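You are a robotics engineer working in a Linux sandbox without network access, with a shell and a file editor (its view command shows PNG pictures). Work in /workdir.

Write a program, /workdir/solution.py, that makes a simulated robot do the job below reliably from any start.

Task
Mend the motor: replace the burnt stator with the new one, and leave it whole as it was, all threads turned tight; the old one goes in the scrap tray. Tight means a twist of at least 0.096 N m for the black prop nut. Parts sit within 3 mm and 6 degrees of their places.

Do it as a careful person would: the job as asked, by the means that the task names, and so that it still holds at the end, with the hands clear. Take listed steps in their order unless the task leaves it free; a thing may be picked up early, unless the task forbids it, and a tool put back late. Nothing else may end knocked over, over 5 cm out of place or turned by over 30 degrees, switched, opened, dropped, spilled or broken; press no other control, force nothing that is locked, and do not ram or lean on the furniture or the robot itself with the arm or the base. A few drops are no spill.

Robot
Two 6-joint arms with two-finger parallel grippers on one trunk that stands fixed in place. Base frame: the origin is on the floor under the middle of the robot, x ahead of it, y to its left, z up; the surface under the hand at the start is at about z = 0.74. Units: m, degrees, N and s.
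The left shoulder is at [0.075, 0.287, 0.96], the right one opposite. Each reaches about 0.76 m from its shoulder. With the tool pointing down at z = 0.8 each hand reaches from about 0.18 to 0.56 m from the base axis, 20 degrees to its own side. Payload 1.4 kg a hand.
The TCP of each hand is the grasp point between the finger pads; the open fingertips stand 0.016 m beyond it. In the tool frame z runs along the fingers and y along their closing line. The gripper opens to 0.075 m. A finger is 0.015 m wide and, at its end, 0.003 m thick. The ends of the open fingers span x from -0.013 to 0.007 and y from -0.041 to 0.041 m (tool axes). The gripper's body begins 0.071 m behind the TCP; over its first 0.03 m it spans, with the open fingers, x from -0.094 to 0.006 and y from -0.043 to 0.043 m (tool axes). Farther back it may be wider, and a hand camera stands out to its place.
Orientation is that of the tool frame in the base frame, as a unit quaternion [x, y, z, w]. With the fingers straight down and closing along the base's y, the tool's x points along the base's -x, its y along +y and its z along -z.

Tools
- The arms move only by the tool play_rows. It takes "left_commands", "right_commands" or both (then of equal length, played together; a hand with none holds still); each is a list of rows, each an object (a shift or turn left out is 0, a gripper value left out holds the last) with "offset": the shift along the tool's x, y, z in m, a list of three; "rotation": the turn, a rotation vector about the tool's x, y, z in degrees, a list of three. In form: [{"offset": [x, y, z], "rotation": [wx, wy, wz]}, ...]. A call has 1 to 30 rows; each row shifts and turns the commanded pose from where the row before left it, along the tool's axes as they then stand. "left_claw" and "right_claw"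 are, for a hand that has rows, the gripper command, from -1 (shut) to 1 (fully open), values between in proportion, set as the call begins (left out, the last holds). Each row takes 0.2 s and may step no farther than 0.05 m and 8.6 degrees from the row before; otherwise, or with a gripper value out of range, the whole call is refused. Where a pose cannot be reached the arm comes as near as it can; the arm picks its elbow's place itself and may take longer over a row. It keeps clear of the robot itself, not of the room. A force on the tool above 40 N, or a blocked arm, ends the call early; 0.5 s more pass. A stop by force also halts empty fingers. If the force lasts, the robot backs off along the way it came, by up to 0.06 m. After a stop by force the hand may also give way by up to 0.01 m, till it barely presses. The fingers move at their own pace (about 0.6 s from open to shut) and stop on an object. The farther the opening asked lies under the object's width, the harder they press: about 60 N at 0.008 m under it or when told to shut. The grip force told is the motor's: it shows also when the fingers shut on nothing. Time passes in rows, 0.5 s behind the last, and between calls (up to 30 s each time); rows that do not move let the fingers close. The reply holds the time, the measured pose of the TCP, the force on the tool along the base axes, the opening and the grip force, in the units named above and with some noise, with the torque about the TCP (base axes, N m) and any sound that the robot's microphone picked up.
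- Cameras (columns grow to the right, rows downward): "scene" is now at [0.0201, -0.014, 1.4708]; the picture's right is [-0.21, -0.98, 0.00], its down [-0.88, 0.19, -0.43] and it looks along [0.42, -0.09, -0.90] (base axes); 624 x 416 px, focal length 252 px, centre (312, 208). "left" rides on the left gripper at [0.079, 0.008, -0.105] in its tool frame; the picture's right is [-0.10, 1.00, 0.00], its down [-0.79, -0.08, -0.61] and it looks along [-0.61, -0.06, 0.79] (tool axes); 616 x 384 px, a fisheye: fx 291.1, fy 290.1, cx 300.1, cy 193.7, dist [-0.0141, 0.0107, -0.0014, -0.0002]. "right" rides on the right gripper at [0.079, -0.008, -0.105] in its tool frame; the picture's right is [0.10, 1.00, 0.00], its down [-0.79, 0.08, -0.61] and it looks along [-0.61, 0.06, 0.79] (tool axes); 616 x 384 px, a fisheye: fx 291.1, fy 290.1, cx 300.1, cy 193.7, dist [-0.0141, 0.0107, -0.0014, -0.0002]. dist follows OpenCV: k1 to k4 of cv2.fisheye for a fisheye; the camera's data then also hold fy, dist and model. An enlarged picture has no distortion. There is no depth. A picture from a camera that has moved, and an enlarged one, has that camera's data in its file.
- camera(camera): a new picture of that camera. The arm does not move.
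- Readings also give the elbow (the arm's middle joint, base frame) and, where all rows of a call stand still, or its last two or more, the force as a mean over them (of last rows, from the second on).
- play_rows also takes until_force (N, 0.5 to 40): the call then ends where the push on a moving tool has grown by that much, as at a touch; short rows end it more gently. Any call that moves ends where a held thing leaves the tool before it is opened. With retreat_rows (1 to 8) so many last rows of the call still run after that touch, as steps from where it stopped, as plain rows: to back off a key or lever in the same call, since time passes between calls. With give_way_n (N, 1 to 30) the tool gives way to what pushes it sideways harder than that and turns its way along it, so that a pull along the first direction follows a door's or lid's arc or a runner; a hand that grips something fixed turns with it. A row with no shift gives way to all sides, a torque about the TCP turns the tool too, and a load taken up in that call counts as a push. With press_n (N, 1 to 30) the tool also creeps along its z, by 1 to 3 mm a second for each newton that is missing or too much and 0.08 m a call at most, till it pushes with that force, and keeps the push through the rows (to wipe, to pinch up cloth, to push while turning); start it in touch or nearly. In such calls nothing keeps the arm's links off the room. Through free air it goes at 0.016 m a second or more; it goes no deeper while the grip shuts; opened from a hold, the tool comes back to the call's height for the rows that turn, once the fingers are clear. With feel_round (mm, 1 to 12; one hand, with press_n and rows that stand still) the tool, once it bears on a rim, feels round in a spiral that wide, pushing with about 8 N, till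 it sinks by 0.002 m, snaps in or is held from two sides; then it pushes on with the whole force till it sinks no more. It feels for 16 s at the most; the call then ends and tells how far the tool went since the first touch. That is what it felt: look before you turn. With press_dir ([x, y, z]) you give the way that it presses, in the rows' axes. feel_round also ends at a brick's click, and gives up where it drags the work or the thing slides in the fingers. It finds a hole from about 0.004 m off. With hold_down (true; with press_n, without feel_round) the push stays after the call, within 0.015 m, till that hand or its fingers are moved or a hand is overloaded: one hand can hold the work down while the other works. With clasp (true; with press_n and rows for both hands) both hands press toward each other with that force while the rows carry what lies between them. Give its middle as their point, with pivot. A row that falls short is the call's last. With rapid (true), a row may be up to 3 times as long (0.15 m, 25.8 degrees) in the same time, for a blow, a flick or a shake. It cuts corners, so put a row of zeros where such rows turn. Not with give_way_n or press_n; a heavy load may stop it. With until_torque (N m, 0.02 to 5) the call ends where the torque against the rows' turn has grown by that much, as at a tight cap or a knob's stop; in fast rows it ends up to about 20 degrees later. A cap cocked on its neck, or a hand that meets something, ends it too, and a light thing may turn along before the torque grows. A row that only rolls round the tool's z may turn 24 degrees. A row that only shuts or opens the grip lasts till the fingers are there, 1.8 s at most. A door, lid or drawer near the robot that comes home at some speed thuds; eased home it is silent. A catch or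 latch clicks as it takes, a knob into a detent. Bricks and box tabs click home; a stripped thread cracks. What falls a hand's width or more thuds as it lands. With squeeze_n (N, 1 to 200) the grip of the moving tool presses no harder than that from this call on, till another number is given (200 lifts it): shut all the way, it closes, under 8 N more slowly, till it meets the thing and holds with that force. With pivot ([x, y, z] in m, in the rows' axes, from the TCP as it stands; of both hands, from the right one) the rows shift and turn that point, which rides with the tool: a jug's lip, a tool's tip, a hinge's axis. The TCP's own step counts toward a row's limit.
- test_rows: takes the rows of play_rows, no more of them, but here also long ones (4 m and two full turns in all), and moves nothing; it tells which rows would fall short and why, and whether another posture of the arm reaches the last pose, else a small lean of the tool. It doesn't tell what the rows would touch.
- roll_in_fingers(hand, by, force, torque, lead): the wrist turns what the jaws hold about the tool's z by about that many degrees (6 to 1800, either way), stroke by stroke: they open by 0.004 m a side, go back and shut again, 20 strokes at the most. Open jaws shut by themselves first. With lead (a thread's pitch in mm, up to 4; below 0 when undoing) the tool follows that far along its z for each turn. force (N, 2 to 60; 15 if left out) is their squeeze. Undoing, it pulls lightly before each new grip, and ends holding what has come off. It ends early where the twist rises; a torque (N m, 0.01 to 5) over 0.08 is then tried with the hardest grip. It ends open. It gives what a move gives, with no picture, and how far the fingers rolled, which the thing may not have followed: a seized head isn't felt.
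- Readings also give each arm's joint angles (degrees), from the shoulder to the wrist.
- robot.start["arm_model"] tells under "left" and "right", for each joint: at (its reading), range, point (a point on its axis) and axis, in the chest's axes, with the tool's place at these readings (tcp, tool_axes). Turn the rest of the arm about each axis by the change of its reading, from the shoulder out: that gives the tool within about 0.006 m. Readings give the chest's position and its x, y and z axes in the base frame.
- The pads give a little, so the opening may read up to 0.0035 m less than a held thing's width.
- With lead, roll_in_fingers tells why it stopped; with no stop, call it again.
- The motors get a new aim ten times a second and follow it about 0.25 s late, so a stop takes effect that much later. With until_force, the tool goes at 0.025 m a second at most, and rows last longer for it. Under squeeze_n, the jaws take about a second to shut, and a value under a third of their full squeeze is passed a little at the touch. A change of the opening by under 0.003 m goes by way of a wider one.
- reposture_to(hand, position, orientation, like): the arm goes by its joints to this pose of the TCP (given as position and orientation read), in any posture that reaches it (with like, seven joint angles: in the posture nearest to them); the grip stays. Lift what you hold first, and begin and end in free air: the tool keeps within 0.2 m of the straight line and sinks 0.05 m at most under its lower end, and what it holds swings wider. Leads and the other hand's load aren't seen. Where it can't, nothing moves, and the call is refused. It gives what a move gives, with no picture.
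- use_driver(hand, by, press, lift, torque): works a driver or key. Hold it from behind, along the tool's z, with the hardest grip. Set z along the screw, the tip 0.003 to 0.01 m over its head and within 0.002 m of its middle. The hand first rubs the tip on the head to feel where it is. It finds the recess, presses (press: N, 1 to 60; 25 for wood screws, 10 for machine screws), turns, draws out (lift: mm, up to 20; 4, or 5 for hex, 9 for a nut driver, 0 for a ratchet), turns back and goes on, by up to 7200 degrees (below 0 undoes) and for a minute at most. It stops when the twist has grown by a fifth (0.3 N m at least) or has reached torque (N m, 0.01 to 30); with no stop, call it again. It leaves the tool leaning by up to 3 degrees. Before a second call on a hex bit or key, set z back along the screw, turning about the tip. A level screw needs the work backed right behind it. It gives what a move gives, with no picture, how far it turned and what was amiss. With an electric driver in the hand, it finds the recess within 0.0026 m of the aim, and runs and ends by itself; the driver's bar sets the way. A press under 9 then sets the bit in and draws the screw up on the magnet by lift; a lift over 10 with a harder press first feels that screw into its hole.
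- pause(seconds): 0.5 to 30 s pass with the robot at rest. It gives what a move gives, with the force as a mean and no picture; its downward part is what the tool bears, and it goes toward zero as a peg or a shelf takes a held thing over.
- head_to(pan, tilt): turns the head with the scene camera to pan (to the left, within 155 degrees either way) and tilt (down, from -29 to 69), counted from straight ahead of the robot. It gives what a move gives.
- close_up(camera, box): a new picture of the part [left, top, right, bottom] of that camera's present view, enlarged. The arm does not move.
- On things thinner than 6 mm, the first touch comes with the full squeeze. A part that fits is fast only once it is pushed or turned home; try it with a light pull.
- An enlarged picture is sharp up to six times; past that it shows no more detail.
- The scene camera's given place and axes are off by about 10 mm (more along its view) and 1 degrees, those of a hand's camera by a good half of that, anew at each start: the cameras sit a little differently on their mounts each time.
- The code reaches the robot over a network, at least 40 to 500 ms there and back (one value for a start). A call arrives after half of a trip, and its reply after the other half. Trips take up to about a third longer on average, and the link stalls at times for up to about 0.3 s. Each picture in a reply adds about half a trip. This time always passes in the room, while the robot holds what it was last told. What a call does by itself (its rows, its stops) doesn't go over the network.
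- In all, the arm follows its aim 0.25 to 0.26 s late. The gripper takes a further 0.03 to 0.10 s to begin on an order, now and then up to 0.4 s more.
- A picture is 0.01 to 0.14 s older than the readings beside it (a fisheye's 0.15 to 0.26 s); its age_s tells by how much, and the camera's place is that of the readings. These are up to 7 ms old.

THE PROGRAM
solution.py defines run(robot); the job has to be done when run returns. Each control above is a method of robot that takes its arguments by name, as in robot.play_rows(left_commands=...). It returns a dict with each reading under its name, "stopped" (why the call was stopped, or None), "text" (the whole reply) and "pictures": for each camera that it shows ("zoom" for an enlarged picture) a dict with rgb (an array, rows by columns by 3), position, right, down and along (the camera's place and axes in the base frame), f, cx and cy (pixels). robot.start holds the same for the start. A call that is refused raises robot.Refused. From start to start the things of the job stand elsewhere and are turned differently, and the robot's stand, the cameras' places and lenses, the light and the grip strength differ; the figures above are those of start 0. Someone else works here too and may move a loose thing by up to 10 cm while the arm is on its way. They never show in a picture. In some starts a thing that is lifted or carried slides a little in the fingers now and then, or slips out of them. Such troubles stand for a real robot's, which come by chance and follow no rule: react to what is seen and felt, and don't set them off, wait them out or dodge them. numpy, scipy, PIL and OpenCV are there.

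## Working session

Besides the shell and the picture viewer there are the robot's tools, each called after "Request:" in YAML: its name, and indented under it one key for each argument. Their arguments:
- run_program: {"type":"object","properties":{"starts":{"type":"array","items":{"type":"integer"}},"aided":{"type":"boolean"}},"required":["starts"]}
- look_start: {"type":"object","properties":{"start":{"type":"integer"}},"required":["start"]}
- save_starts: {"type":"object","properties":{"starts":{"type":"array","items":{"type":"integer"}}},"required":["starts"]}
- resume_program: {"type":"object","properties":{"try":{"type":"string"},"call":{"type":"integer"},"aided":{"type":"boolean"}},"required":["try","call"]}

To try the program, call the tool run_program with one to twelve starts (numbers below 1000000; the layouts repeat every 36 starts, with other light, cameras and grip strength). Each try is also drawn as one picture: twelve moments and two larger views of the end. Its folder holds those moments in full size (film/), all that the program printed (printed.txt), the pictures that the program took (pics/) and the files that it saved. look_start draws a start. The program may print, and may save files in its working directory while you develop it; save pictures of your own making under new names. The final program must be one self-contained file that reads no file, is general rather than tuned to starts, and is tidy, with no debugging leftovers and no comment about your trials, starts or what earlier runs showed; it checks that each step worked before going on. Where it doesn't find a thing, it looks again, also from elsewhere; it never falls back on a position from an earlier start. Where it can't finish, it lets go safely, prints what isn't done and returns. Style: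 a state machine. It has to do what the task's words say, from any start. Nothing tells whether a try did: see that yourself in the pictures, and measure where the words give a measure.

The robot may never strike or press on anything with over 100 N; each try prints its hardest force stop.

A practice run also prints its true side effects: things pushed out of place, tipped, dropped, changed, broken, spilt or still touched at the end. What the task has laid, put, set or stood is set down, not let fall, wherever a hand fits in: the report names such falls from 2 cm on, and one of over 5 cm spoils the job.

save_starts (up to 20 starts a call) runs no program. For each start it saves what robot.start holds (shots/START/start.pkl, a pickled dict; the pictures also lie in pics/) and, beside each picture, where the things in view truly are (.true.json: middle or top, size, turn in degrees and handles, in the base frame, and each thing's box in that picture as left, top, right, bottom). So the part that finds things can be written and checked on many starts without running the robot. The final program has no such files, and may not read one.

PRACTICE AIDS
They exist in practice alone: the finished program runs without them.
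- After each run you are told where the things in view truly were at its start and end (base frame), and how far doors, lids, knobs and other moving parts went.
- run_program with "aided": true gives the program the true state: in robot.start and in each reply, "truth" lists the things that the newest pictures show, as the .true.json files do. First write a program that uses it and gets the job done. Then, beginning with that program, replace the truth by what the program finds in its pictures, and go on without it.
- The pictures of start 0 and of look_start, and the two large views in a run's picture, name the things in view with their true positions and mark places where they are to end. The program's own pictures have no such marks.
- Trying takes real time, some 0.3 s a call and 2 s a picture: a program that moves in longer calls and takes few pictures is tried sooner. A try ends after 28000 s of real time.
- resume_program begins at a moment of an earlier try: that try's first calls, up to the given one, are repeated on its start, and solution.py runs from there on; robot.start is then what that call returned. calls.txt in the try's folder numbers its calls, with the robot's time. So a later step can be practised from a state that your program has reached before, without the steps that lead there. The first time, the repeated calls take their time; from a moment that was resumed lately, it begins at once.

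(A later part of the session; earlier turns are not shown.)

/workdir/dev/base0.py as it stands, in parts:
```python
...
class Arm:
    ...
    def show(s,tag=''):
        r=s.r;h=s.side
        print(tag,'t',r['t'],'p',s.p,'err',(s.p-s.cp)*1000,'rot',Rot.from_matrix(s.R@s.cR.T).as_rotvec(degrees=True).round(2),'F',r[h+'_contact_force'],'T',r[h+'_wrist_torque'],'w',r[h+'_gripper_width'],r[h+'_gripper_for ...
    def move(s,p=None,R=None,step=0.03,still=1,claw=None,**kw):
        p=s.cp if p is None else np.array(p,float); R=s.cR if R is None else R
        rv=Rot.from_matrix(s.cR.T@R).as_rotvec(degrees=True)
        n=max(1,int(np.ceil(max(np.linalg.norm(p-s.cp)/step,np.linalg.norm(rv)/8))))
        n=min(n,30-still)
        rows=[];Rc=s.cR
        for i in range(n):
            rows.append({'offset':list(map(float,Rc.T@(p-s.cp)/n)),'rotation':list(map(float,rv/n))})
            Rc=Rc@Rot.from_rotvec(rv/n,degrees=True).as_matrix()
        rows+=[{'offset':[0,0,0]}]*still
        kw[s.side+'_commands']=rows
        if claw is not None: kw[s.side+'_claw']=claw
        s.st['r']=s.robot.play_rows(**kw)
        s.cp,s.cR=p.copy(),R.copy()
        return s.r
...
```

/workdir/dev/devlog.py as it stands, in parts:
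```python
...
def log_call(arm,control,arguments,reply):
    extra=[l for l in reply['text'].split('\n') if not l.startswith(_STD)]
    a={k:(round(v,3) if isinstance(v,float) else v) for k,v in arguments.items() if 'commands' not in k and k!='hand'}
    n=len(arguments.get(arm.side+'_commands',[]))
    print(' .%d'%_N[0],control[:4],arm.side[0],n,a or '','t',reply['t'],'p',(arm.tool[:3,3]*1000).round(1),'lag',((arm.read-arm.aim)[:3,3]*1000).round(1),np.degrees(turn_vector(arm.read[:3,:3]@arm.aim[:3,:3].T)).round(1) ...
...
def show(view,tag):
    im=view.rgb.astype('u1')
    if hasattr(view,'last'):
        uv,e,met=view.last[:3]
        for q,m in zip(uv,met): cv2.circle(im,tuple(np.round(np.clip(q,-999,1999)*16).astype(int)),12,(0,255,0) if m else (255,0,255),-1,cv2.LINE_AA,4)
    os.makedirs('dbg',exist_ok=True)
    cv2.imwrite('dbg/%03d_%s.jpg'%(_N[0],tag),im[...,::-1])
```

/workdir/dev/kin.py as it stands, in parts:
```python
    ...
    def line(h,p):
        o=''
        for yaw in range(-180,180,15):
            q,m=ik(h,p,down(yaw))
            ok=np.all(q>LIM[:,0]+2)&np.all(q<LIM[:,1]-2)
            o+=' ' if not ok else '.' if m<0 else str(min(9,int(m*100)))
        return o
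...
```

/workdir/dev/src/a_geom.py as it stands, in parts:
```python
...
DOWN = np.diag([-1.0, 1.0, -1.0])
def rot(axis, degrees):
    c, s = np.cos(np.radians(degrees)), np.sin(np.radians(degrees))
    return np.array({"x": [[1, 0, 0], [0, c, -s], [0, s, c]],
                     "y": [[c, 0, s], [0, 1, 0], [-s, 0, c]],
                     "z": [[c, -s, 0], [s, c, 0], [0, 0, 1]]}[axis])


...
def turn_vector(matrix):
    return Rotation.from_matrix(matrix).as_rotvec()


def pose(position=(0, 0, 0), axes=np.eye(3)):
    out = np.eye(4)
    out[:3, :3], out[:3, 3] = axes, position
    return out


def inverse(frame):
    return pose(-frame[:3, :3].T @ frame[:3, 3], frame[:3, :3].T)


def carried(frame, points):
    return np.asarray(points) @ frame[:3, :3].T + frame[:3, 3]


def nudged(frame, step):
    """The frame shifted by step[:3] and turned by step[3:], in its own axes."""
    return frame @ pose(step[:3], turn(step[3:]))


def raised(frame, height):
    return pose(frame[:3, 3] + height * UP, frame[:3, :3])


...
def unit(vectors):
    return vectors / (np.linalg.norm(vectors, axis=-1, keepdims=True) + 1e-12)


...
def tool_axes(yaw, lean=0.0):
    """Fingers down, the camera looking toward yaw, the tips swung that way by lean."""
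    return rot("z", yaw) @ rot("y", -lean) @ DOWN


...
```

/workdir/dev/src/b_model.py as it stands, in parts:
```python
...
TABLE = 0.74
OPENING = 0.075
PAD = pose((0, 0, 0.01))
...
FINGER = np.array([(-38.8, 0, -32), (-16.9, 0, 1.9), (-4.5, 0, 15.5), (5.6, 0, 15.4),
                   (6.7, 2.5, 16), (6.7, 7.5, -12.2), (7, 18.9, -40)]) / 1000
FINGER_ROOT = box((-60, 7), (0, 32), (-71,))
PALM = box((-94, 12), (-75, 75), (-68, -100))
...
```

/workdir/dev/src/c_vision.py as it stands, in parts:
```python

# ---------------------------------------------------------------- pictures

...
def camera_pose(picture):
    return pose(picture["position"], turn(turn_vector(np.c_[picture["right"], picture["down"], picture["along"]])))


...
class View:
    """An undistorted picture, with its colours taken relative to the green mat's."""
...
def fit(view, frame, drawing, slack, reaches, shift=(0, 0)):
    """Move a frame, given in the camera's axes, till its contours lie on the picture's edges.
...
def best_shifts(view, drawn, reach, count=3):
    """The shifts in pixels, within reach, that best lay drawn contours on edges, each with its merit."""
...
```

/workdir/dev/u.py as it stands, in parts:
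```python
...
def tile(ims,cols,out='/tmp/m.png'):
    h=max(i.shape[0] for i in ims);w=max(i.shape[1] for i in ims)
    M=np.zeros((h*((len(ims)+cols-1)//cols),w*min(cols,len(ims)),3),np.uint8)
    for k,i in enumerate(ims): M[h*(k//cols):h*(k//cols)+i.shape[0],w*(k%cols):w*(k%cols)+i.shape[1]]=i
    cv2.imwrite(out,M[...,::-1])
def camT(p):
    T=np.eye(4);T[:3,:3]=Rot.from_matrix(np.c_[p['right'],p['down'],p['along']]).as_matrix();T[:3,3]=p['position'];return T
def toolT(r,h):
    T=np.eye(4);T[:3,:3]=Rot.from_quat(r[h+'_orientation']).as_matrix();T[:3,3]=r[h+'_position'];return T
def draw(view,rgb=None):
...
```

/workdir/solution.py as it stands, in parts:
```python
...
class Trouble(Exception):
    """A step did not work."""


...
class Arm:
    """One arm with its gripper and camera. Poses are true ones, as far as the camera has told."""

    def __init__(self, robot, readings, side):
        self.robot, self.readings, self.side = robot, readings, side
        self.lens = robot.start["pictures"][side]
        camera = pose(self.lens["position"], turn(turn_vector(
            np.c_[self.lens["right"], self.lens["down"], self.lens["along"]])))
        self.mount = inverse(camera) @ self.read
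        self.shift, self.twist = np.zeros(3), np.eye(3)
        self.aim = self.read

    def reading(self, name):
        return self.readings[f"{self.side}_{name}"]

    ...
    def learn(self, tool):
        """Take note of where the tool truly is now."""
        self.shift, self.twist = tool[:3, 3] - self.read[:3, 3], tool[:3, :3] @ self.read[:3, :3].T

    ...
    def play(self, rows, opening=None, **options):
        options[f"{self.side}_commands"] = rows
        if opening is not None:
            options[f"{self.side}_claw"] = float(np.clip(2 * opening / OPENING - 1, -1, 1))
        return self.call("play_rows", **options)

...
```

View /tmp/m.png

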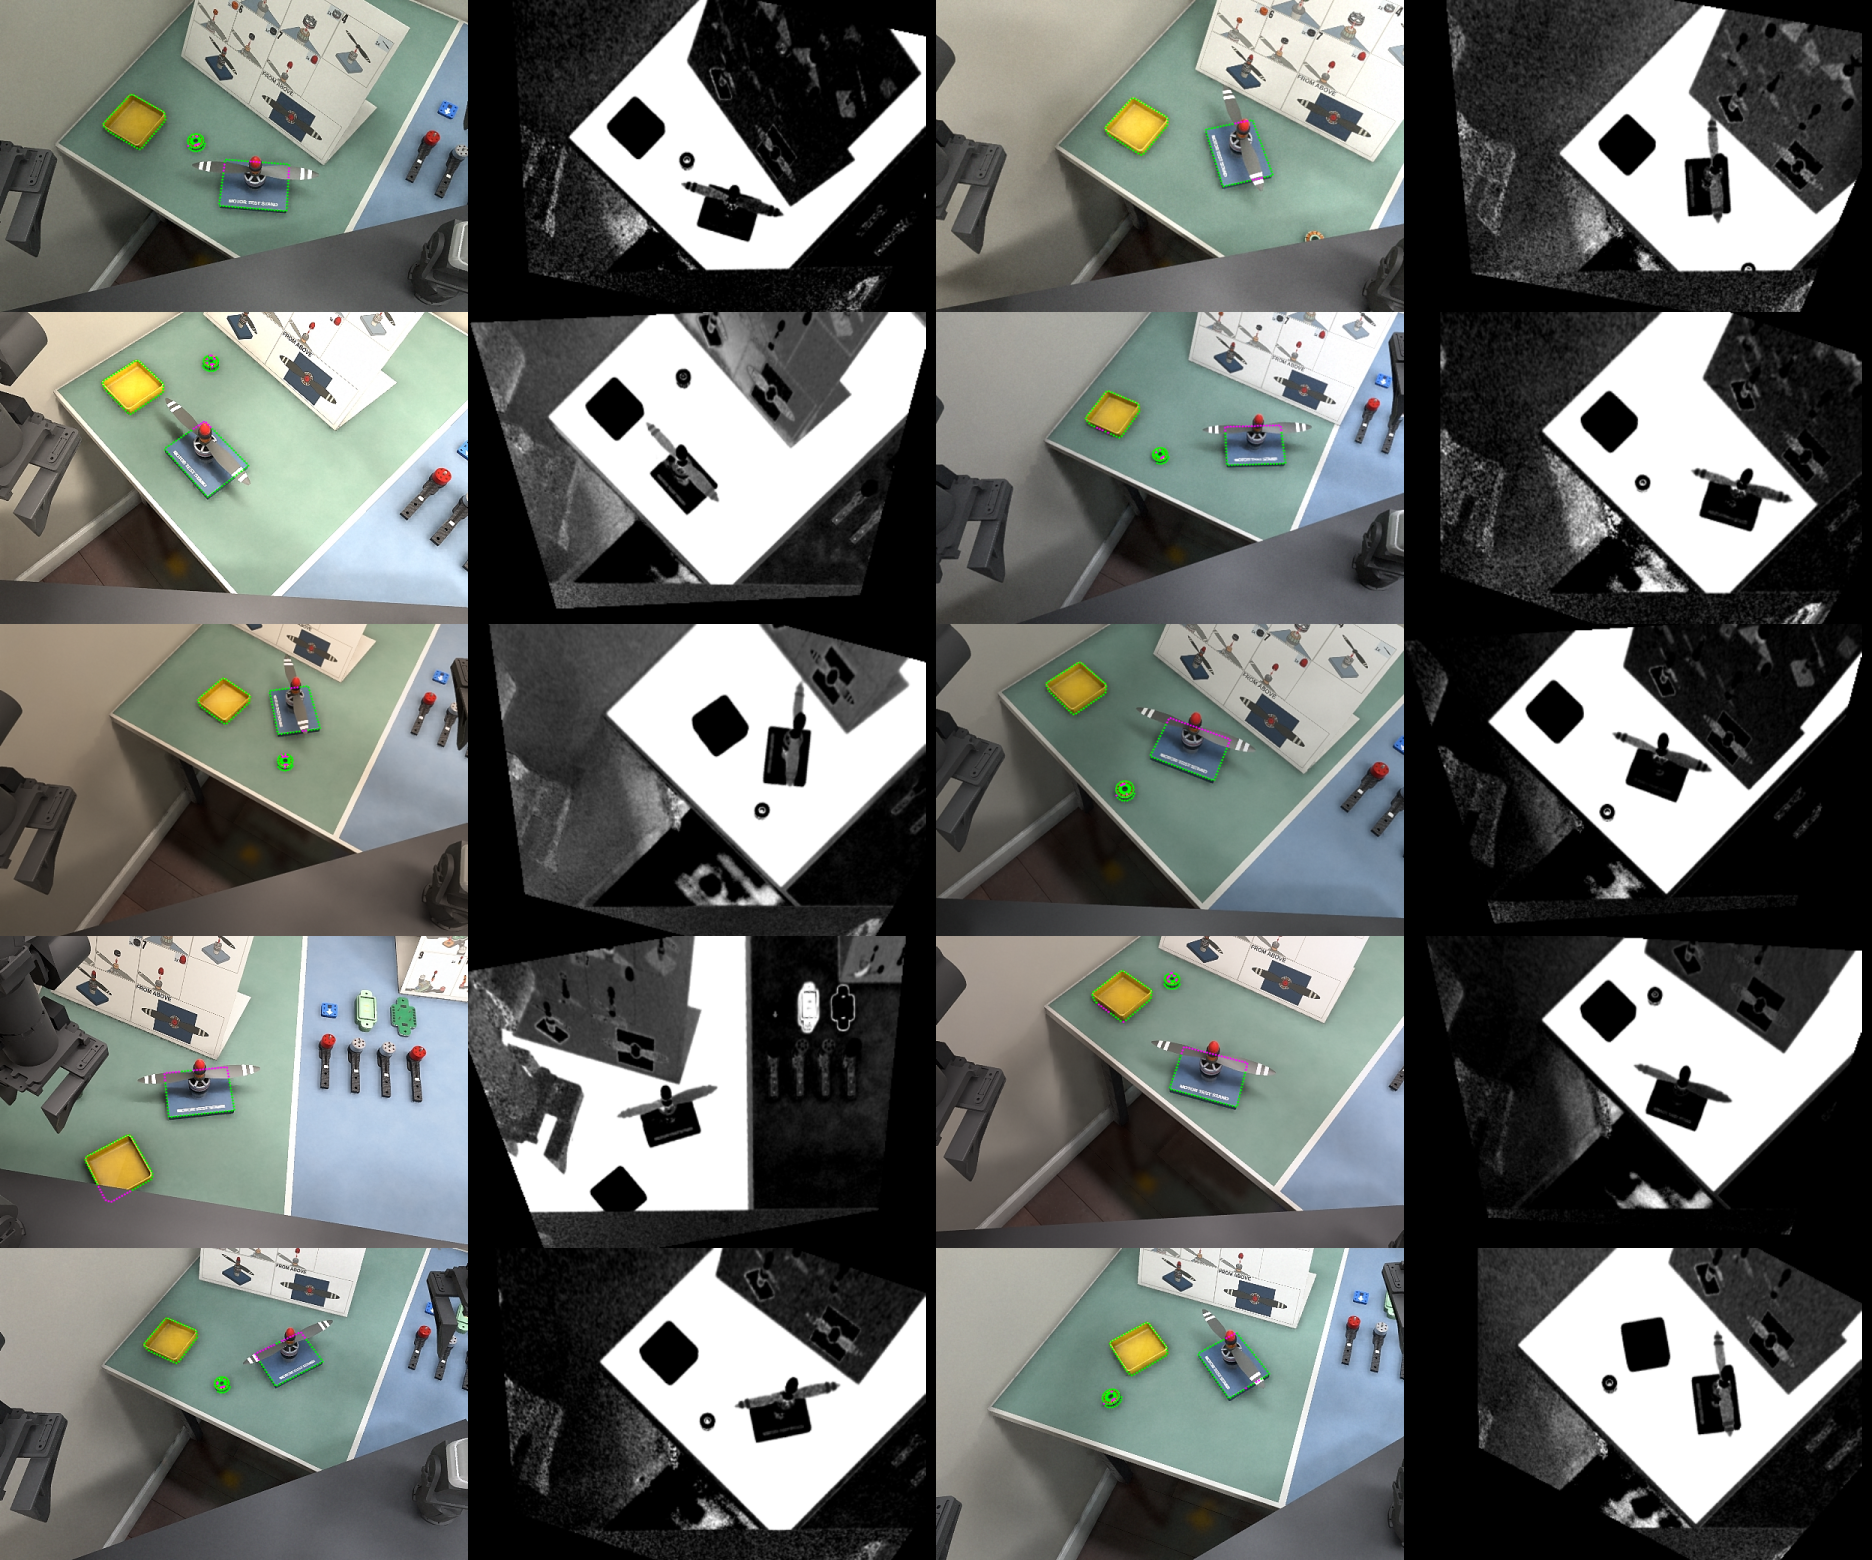

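```bash
cd /workdir/dev; cat > src/d_arm.py <<'EOF'


# ---------------------------------------------------------------- the arms

class Trouble(Exception):
    """A step did not work."""


JOINT_RANGE = np.array([(-148, 173), (-88, 118), (2, 175), (-88, 88), (2, 178), (-118, 118)])
REST_PLACES = {"left": (0.20, 0.24, 1.02), "right": (0.22, -0.40, 1.02)}
TRAVEL_HEIGHT = TABLE + 0.155


def between(start, end, step):
    """Tool poses from start to end, a row apart, that keep the pads on a straight line."""
    first, last = (np.r_[(tool @ PAD)[:3, 3], Rotation.from_matrix(tool[:3, :3] @ DOWN).as_euler("ZYX")]
                   for tool in (start, end))
    way = last - first
    count = int(max(np.linalg.norm(way[:3]) / step, np.degrees(np.abs(way[3:]).sum()) / 8.2)) + 1
    return [pose(at[:3], Rotation.from_euler("ZYX", at[3:]).as_matrix() @ DOWN) @ inverse(PAD)
            for at in np.linspace(first, last, count + 1)[1:]]


class Arm:
    """One arm with its gripper and camera.

    read and aim are the tool's pose as the motors tell it and as it is commanded; tool is its true
    pose, as far as the camera has shown it. hold is the tool's pose in the frame of the held thing.
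    """

    def __init__(self, robot, readings, side):
        self.robot, self.readings, self.side = robot, readings, side
        self.sign = 1 if side == "right" else -1
        self.shoulder = pose((0.06, -0.3 * self.sign, 0.96))
        self.lens = robot.start["pictures"][side]
        self.mount = inverse(camera_pose(self.lens)) @ self.read
        self.shift, self.twist = np.zeros(3), np.eye(3)
        self.aim = self.read
        self.held = self.hold = self.green = None
        self.calibrated = self.resting = False

    def reading(self, name):
        return self.readings[f"{self.side}_{name}"]

    @property
    def read(self):
        return pose(self.reading("position"), Rotation.from_quat(self.reading("orientation")).as_matrix())

    @property
    def tool(self):
        return pose(self.read[:3, 3] + self.shift, self.twist @ self.read[:3, :3])

    @property
    def camera(self):
        return self.tool @ inverse(self.mount)

    @property
    def load(self):
        """The frame of the held thing."""
        return self.tool @ inverse(self.hold)

    @property
    def width(self):
        return self.reading("gripper_width")

    @property
    def push(self):
        return self.reading("mean force")[2]

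    def as_read(self, tool):
        return pose(tool[:3, 3] - self.shift, self.twist.T @ tool[:3, :3])

    def learn(self, tool):
        """Take note of where the tool truly is now."""
        self.shift, self.twist = tool[:3, 3] - self.read[:3, 3], tool[:3, :3] @ self.read[:3, :3].T

    # ---- reach

    def posture(self, aim):
        """The wrist's roll at a pose, the degrees left to the nearest joint limit, and the length to spare."""
        wrist = carried(aim, (-0.044, 0, -0.1663)) - self.shoulder[:3, 3]
        swing = np.degrees(np.arctan2(wrist[1], wrist[0]))
        local = rot("z", -swing) @ aim[:3, :3] @ DOWN
        pitch = np.arctan2(local[0, 2], local[2, 2])
        sway, roll = -np.arcsin(local[1, 2]), np.arctan2(local[1, 0], local[1, 1])
        out, up = np.hypot(*wrist[:2]) + 0.074 * np.sin(pitch) - 0.02, wrist[2] + 0.074 * np.cos(pitch)
        upper, fore, span = 0.264, 0.25224, np.hypot(out, up)
        bend = np.arccos(np.clip((span ** 2 - upper ** 2 - fore ** 2) / (2 * upper * fore), -1, 1))
        lift = np.arctan2(out, up) - np.arctan2(fore * np.sin(bend), upper + fore * np.cos(bend))
        lift, elbow, pitch, sway, roll = np.degrees([lift, bend + 0.2402, pitch, sway, roll])
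        angles = np.array([self.sign * swing, lift, elbow, pitch - lift - elbow + 180, 90 - self.sign * sway, roll])
        return roll, np.minimum(angles - JOINT_RANGE[:, 0], JOINT_RANGE[:, 1] - angles).min(), upper + fore - span

    def strain(self, tool):
        """How awkward a pose is for the arm: 0 at ease, about 1 near its limits, infinite beyond them."""
        roll, margin, spare = self.posture(self.as_read(tool))
        if margin < 3 or spare < 0.004 or abs(roll) > 108:
            return np.inf
        return max(1 - margin / 15, 0) ** 2 + max(1 - spare / 0.035, 0) ** 2 + 0.3 * (roll / 100) ** 2

    def within_reach(self, aim):
        """The aim, drawn toward the shoulder where that brings it within reach."""
        inward = unit((self.shoulder - aim)[:3, 3] * (1, 1, 0))
        for way in np.arange(0, 0.06, 0.002):
            nearer = pose(way * inward) @ aim
            _, margin, spare = self.posture(nearer)
            if margin > 1 and spare > 0.002:
                return nearer
        return aim

    # ---- moves

    def play(self, rows, opening=None, **options):
        """Play rows and check how they went; True if the stop on torque that was asked for ended them."""
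        options[f"{self.side}_commands"] = rows
        if opening is not None:
            options[f"{self.side}_claw"] = float(np.clip(2 * opening / OPENING - 1, -1, 1))
        reply = self.robot.play_rows(**options)
        self.readings.update({f"{self.side}_mean force": reply[f"{self.side}_contact_force"], **reply})
        self.resting = False
        log_call(self, "play", options, reply)  #DEV
        stopped = reply["stopped"] or ("the pose is out of reach" if "out of reach" in reply["text"] else "")
        if stopped:
            self.aim = self.read
        if self.held and self.width < 0.4 * self.held.width:
            lost, self.held = self.held, None
            raise Trouble(f"the {lost.name} is no longer in the fingers")
        if stopped and not ("until_torque" in options and "torque" in stopped):
            raise Trouble(f"the {self.side} arm stopped: {stopped}")
        return bool(stopped)

    def drive(self, aims=(), step=0.03, rest=3, **options):
        """Move the commanded pose through aims and rest for some rows."""
        rows = []
        for aim in aims:
            for waypoint in between(self.aim, aim, step):
                change = inverse(self.aim) @ waypoint
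                offset, spin = change[:3, 3].round(4), np.degrees(turn_vector(change[:3, :3])).round(1)
                self.aim = nudged(self.aim, np.r_[offset, np.radians(spin)])
                rows.append({"offset": offset.tolist(), "rotation": spin.tolist()})
        rows += [{"offset": [0, 0, 0]}] * rest
        return any(self.play(rows[first:first + 30], **options) for first in range(0, len(rows), 30))

    def rise(self, height, **options):
        self.drive([self.within_reach(raised(self.aim, height))], **options)

    def way_up(self, aim):
        """Aims that lead from a pose up to the height at which the hand clears the work."""
        climb = max(TRAVEL_HEIGHT - self.shift[2] - (aim @ PAD)[2, 3], 0)
        top = raised(aim, climb)
        if climb > 0.04:
            top[0, 3] = max(top[0, 3], TRUNK_FRONT + 0.09)
        return [self.within_reach(stage) for stage in (aim, raised(aim, min(climb, 0.04)), top)]

    def travel(self, tool, **options):
        self.drive(self.way_up(self.aim)[1:] + self.way_up(self.as_read(tool))[::-1], **options)

    def withdraw(self):
        """Bring the hand back beside the trunk, clear of the work and of the head's view."""
        if not self.resting:
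            self.drive(self.way_up(self.aim)[1:] + [pose(REST_PLACES[self.side], tool_axes(-20))])
            self.resting = True

    def lack(self, tool):
        """The aim with what the tool lacks of a pose added to it, which works off the joints' friction."""
        now = self.tool
        return pose(self.aim[:3, 3] + tool[:3, 3] - now[:3, 3], tool[:3, :3] @ now[:3, :3].T @ self.aim[:3, :3])

    def settle(self, tool, tolerance=0.0007):
        """Bring the tool exactly to a pose near by."""
        for _ in range(8):
            if np.linalg.norm((self.tool - tool)[:3, 3]) < tolerance and angle(self.tool, tool) < 1:
                return
            self.drive([self.lack(tool)], step=0.006, rest=2)
            if np.linalg.norm((self.aim - self.read)[:3, 3]) > 0.015:
                self.drive([self.read])
                raise Trouble(f"something is in the way of the {self.side} hand")

    def press(self, depth, force, step=0.0015):
        """Lower the hand by depth at most; True if it met something with that force, and eased off again."""
        floor = self.read[2, 3] - depth
        free, lag = self.push, (self.read - self.aim)[2, 3]
        while self.read[2, 3] > floor:
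            height = self.read[2, 3]
            self.drive([raised(self.aim, -step)])
            if height - self.read[2, 3] > 0.7 * step or self.push < free:
                free, lag = self.push, (self.read - self.aim)[2, 3]
            overshoot = (self.read - self.aim)[2, 3] - lag
            if self.push - free > force or overshoot > 0.015:
                self.drive([raised(self.aim, overshoot)])
                return True
        return False

    def shut_on(self, thing, squeeze=200):
        self.drive(rest=6, opening=0, squeeze_n=squeeze)
        if abs(self.width - thing.width) > 0.0018:
            width = self.width
            self.open_round(thing)
            raise Trouble(f"the fingers shut to {width * 1000:.1f} mm, which is not the {thing.name}'s width")

    def open_round(self, thing):
        self.held = None
        self.drive(rest=4, opening=thing.width + PLAY)

    def take(self, thing):
        """Note that the shut fingers now carry the thing."""
        self.held, self.hold, thing.frame = thing, inverse(thing.frame) @ self.tool, None

    # ---- the hand's camera

    def look(self, point, radius):
        """An enlarged view of what lies within radius of a point, with the hand's own parts hidden."""
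        ray = carried(inverse(self.camera), point)
        half = int(np.clip(self.lens["f"] * np.arctan2(radius, np.linalg.norm(ray)), 45, 190))
        middle = unit(ray[:2]) * np.arctan2(np.hypot(*ray[:2]), ray[2]) * self.lens["f"]
        size = np.array(self.lens["rgb"].shape[1::-1])
        middle = np.clip(middle + (self.lens["cx"], self.lens["cy"]), half, size - half).round()
        part = [int(edge) for edge in np.r_[middle - half, middle + half]]
        view = View(self.robot.close_up(camera=self.side, box=part)["pictures"]["zoom"], self.green)
        view.camera = self.camera
        halves = (np.vstack([FINGER[1:6], FINGER[5] * (1, 0, 1)]), np.vstack([FINGER[[0, 1, 5, 6]], FINGER_ROOT]))
        view.hide(self.tool, [PALM, *(body for half in halves for body in both_fingers(half, self.width))])
        return view

    def find_fingers(self):
        """Learn how the camera sits on the hand from how the open fingers show in it; True if they did."""
        view = self.look(carried(self.tool, (0, 0, -0.003)), 0.062)

        def drawing(frame):
            for sign, corners in zip((1, -1), both_fingers(FINGER, self.width)):
                sides = np.tile(np.diff(corners, axis=0), (12, 1))
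                points = np.tile(corners[:-1], (12, 1)) + np.repeat(np.linspace(0.1, 0.9, 12), 6)[:, None] * sides
                pixels = view.pixels(carried(frame, points))
                along = unit(view.pixels(carried(frame, points + 0.01 * sign * sides)) - pixels)
                yield "dark", points, pixels, along[:, ::-1] * (1, -1)

        guesses = [pose((0, 0, depth)) @ self.mount for depth in np.linspace(-0.016, 0.016, 7)]
        frame, share = max((fit(view, guess, drawing, [0.01] * 3 + [0.007] * 3, (10, 5, 3, 2), shift)
                            for guess in guesses for _, shift in best_shifts(view, drawing(guess), 40, 1)),
                           key=lambda result: result[1])
        log("fingers", self.side, round(share, 2), (frame - self.mount)[:3, 3] * 1000); fit(view, frame, drawing, [1e-6] * 6, (2,)); show(view, "fingers")  #DEV
        if share > 0.8:
            self.mount = frame
        return share > 0.8
EOF
cat > /tmp/k.py <<'EOF'
import sys; sys.path.insert(0,'/workdir/dev')
from u import *
def log(*a): print('  ',*a)
for f in 'a_geom b_model c_vision d_arm'.split(): exec(open('/workdir/dev/src/%s.py'%f).read())
class R: start=pickle.load(open('/workdir/shots/0/start.pkl','rb'))
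A=Arm(R,dict(R.start),'right')
for lean in (-30,-15,0,10,20,35):
  for z in (.75,.88):
    print(lean,z,*['%.2f:%4.0f/%3.0f/%.2f'%(r,A.posture(T)[1],A.posture(T)[2]*1000,A.strain(T)) for r in (.13,.2,.27,.34,.4,.44,.48,.52,.56) for T in [pose((.06+r,-.3,z),tool_axes(0,lean))@inverse(PAD)]])
# plate edge from the scene picture
p=R.start['pictures']['scene'];print(p['position'],p['f'])
C=camera_pose(p)
for px in ((215,300),(350,262),(447,237),(502,323)):
    ray=C[:3,:3]@np.array([(px[0]-p['cx'])/p['f'],(px[1]-p['cy'])/p['f'],1])
    print(px,[ (C[:3,3]+ray*(z-C[2,3])/ray[2]).round(3) for z in (.85,.893)])
print(R.start['arm_model']['right'])
EOF
python3 /tmp/k.py; grep -h "stopped\|torque" /workdir/runs/01[0-8]*/printed.txt | cut -c1-330 | head -12
```

```text
-30 0.75 0.13:  45/243/0.00 0.20:  34/173/0.00 0.27:  22/103/0.00 0.34:   5/ 33/0.49 0.40: -17/-27/inf 0.44: -17/-67/inf 0.48: -17/-107/inf 0.52: -17/-147/inf 0.56: -17/-187/inf
-30 0.88 0.13:  16/220/0.00 0.20:  10/154/0.11 0.27:   1/ 87/inf 0.34: -15/ 20/inf 0.40: -30/-39/inf 0.44: -29/-78/inf 0.48: -29/-117/inf 0.52: -28/-157/inf 0.56: -28/-196/inf
-15 0.75 0.13:  31/298/0.00 0.20:  49/228/0.00 0.27:  41/158/0.00 0.34:  29/ 88/0.00 0.40:  14/ 29/0.04 0.44:  -5/-11/inf 0.48:  -5/-51/inf 0.52:  -5/-91/inf 0.56:  -5/-131/inf
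-15 0.88 0.13:  24/252/0.00 0.20:  22/192/0.00 0.27:  16/129/0.00 0.34:   7/ 63/0.30 0.40: -11/  6/inf 0.44: -19/-32/inf 0.48: -18/-71/inf 0.52: -17/-109/inf 0.56: -16/-148/inf
0 0.75 0.13:  17/357/0.00 0.20:  33/289/0.00 0.27:  51/219/0.00 0.34:  52/150/0.00 0.40:  42/ 90/0.00 0.44:  33/ 50/0.00 0.48:  19/ 11/0.48 0.52:   8/-29/inf 0.56:   8/-69/inf
0 0.88 0.13:  30/287/0.00 0.20:  34/235/0.00 0.27:  32/176/0.00 0.34:  27/114/0.00 0.40:  18/ 59/0.00 0.44:   9/ 22/0.31 0.48:  -7/-16/inf 0.52:  -6/-54/inf 0.56:  -4/-92/inf
10 0.75 0.13:   8/398/0.24 0.20:  23/331/0.00 0.27:  40/263/0.00 0.34:  59/193/0.00 0.40:  59/134/0.00 0.44:  52/ 94/0.00 0.48:  43/ 54/0.00 0.52:  31/ 14/0.35 0.56:  12/-25/inf
10 0.88 0.13:  28/310/0.00 0.20:  39/266/0.00 0.27:  43/212/0.00 0.34:  40/152/0.00 0.40:  34/ 98/0.00 0.44:  28/ 62/0.00 0.48:  19/ 25/0.09 0.52:   3/-13/inf 0.56:   4/-51/inf
20 0.75 0.13:  -2/439/inf 0.20:  13/375/0.02 0.27:  29/307/0.00 0.34:  47/238/0.00 0.40:  63/178/0.00 0.44:  70/138/0.00 0.48:  63/ 99/0.00 0.52:  55/ 59/0.00 0.56:  43/ 19/0.21
20 0.88 0.13:  23/334/0.00 0.20:  31/298/0.00 0.27:  43/249/0.00 0.34:  53/192/0.00 0.40:  49/140/0.00 0.44:  45/104/0.00 0.48:  40/ 67/0.00 0.52:  31/ 30/0.02 0.56:  12/ -8/inf
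35 0.75 0.13: -15/496/inf 0.20:  -2/441/inf 0.27:  14/372/0.01 0.34:  30/303/0.00 0.40:  45/243/0.00 0.44:  56/203/0.00 0.48:  68/163/0.00 0.52:  70/123/0.00 0.56:  63/ 83/0.00
35 0.88 0.13:  15/366/0.00 0.20:  19/349/0.00 0.27:  28/309/0.00 0.34:  42/256/0.00 0.40:  55/205/0.00 0.44:  66/170/0.00 0.48:  67/133/0.00 0.52:  62/ 96/0.00 0.56:  56/ 58/0.00
[ 0.0201 -0.014   1.4708] 252.5
(215, 300) [array([0.124, 0.194, 0.85 ]), array([0.117, 0.18 , 0.893])]
(350, 262) [array([ 0.144, -0.136,  0.85 ]), array([ 0.135, -0.128,  0.893])]
(447, 237) [array([ 0.155, -0.399,  0.85 ]), array([ 0.145, -0.372,  0.893])]
(502, 323) [array([-0.059, -0.432,  0.85 ]), array([-0.054, -0.403,  0.893])]
{'at': [11.43, 7.16, 0.0, 89.82, 82.66, 89.53, 10.79], 'range': [[-148.0, 173.0], [-88.0, 118.0], [0.0, 0.0], [2.0, 175.0], [-88.0, 88.0], [2.0, 178.0], [-118.0, 118.0]], 'point': [[0.06, -0.3, -0.0409], [0.0796, -0.296, 0.0], [0.0796, -0.296, 0.0], [0.1119, -0.2895, 0.2619], [0.3574, -0.2399, 0.2917], [0.3965, -0.232, 0.218], [0.358, -0.2395, 0.1824]], 'axis': [[0.0, 0.0, 1.0], [-0.1981, 0.9802, 0.0], [0.0, 0.0, 0.0], [-0.1981, 0.9802, 0.0], [-0.1981, 0.9802, 0.0], [-0.9802, -0.1981, -0.0063], [0.0045, 0.0093, -0.9999]], 'slides': [False, False, False, False, False, False, False], 'tcp': [0.3146, -0.2387, 0.0512], 'tool_axes': [[-0.9999, -0.0111, -0.0046], [-0.0111, 0.9999, 0.0093], [0.0045, 0.0093, -0.9999]]}
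 .8 play r 13 {'until_force': 4} t 436.9 p [ 268.6 -162.   758.9] lag [-1.4 -2.  12.4] F [-1.4, 0.7, 2.9] Tz -0.01 w 23.0 16.2 stopped in row 10 (right hand): the force on the tool changed by as much as was asked; the commanded pose now lies on the row's line, as far along as the tool got
 .30 play r 13 {'until_force': 4} t 462.4 p [ 260.  -218.7  755.3] lag [-0.   1.3 10.8] F [-2.0, 0.6, 1.0] Tz -0.01 w 17.8 14.9 stopped in row 10 (right hand): the force on the tool changed by as much as was asked; the commanded pose now lies on the row's line, as far along as the tool got
 .2 play r 13 {'until_force': 4} t 492.6 p [ 501.8 -209.5  756.8] lag [ 1.8  0.5 12.3] F [-2.4, -0.5, 0.7] Tz -0.03 w 21.2 14.0 stopped in row 12 (right hand): the force on the tool changed by as much as was asked; the commanded pose now lies on the row's line, as far along as the tool got
 .29 play r 13 {'until_force': 4} t 523.1 p [ 279.7 -304.1  755.6] lag [-0.3 -4.1 10.1] F [-1.1, 1.0, 0.0] Tz -0.01 w 41.0 15.9 stopped in row 10 (right hand): the force on the tool changed by as much as was asked; the commanded pose now lies on the row's line, as far along as the tool got
 .56 play r 13 {'until_force': 4} t 552.4 p [451.2 -69.7 884. ] lag [-27.8 -47.7 134. ] F [1.0, 1.0, -0.9] Tz 0.04 w 34.0 16.1 stopped in row 6 (right hand): the force on the tool changed by as much as was asked; the commanded pose now lies on the row's line, as far along as the tool got
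{'stopped': None, 'text': "right hand would fall short: row 2, 3 (row 2: the arm would meet the robot's body; short by 0.098 m and 0.0 degrees; no clear posture reaches the last pose from here)", 'right hand would fall short': "row 2, 3 (row 2: the arm would meet the robot's body; short by 0.098 m and 0.0 degrees; no clear postu
 .130 play r 30  t 674.2 p [ 313.8 -223.2  790.6] lag [-85.2 -25.2 -99.4] F [-8.5, -1.7, 21.6] Tz -0.02 w 32.9 0.1 stops so far: 1, the hardest at 54 N | stopped in row 30 (right hand): the force on the tool passed its limit at 54 N (the readings are from after the stop); the commanded pose is now the measured one
 .138 play r 1  t 680.4 p [ 269.  -163.4  769.3] lag [-11.6  -2.3  14.7] F [0.8, 1.1, 17.1] Tz 0.08 w 43.7 0.1 stops so far: 2, the hardest at 54 N | stopped in row 1 (right hand): the force on the tool passed its limit at 41 N (the readings are from after the stop); the commanded pose is now the measured one
left_wrist_torque: [-0.01, -0.03, -0.02]
right_wrist_torque: [-0.03, -0.06, 0.0]
 .1 roll r 0 {'by': 720, 'lead': 1.0, 'force': 15, 'torque': 0.13} t 777.3 p [ 405.1 -194.7  863.9] lag [ 5.5 -0.5  9.8] [ 1.2  0.5 12.4] F [-1.3, -0.1, 0.1] Tz 0.07 w 36.9 0.0 fingers rolled: 720.0 | strokes: 6
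 .7 roll r 0 {'by': 720, 'lead': 1.0, 'force': 15, 'torque': 0.13} t 842.7 p [ 402.4 -194.1  861.1] lag [2.  5.8 0.7] [ 0.7  0.2 13.6] F [-3.1, -1.2, -1.0] Tz 0.04 w 36.4 0.2 fingers rolled: 720.0 | strokes: 6
```

```bash
cd /workdir; grep -h "until_torque" runs/0*/printed.txt | grep stopped | cut -c1-420 | head -8; grep -h -i "mean" runs/0*/printed.txt | cut -c1-300 | head -5; grep -h "out of reach" runs/0*/printed.txt | cut -c1-500 | head -2;  grep -h "left the tool" runs/0*/printed.txt | cut -c1-400 | head -3
```

```text
left_mean force: [-0.16, -0.16, 0.0]
right_mean force: [-0.91, 0.53, -0.66]
['stopped', 'text', 't', 'left_position', 'left_orientation', 'left_contact_force', 'left_mean force', 'left_wrist_torque', 'left_gripper_width', 'left_gripper_force', 'left_joint angles', 'left_elbow', 'right_position', 'right_orientation', 'right_contact_force', 'right_mean force', 'right_wrist_to
 .55 play r 13  t 550.6 p [452.5 -69.8 892.8] lag [-26.5 -47.8 117.8] F [0.4, -0.6, -1.7] Tz 0.08 w 34.0 15.7 right hand out of reach, approached as far as the arm can: row 7 (row 7: joint 4 at its end (1 is at the shoulder); short by 0.028 m and 0.0 degrees)
 .58 play r 4  t 555.0 p [468.  -44.8 845.3] lag [-11.  -22.8  45.3] F [-1.3, -0.5, -0.2] Tz 0.01 w 49.1 0.1 right hand out of reach, approached as far as the arm can: row 3 (row 3: joint 4 at its end (1 is at the shoulder); short by 0.026 m and 0.0 degrees)
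 .272 play r 13  t 1587.5 p [ 413.4 -203.   860.3] lag [16.9 -6.1  9.7] [-2.6 -4.3  0.3] F [0.3, -0.4, -0.6] Tz -0.02 w 0.0 40.5 stopped in row 13 (right hand): the held thing left the tool; the commanded pose is now the measured one
```

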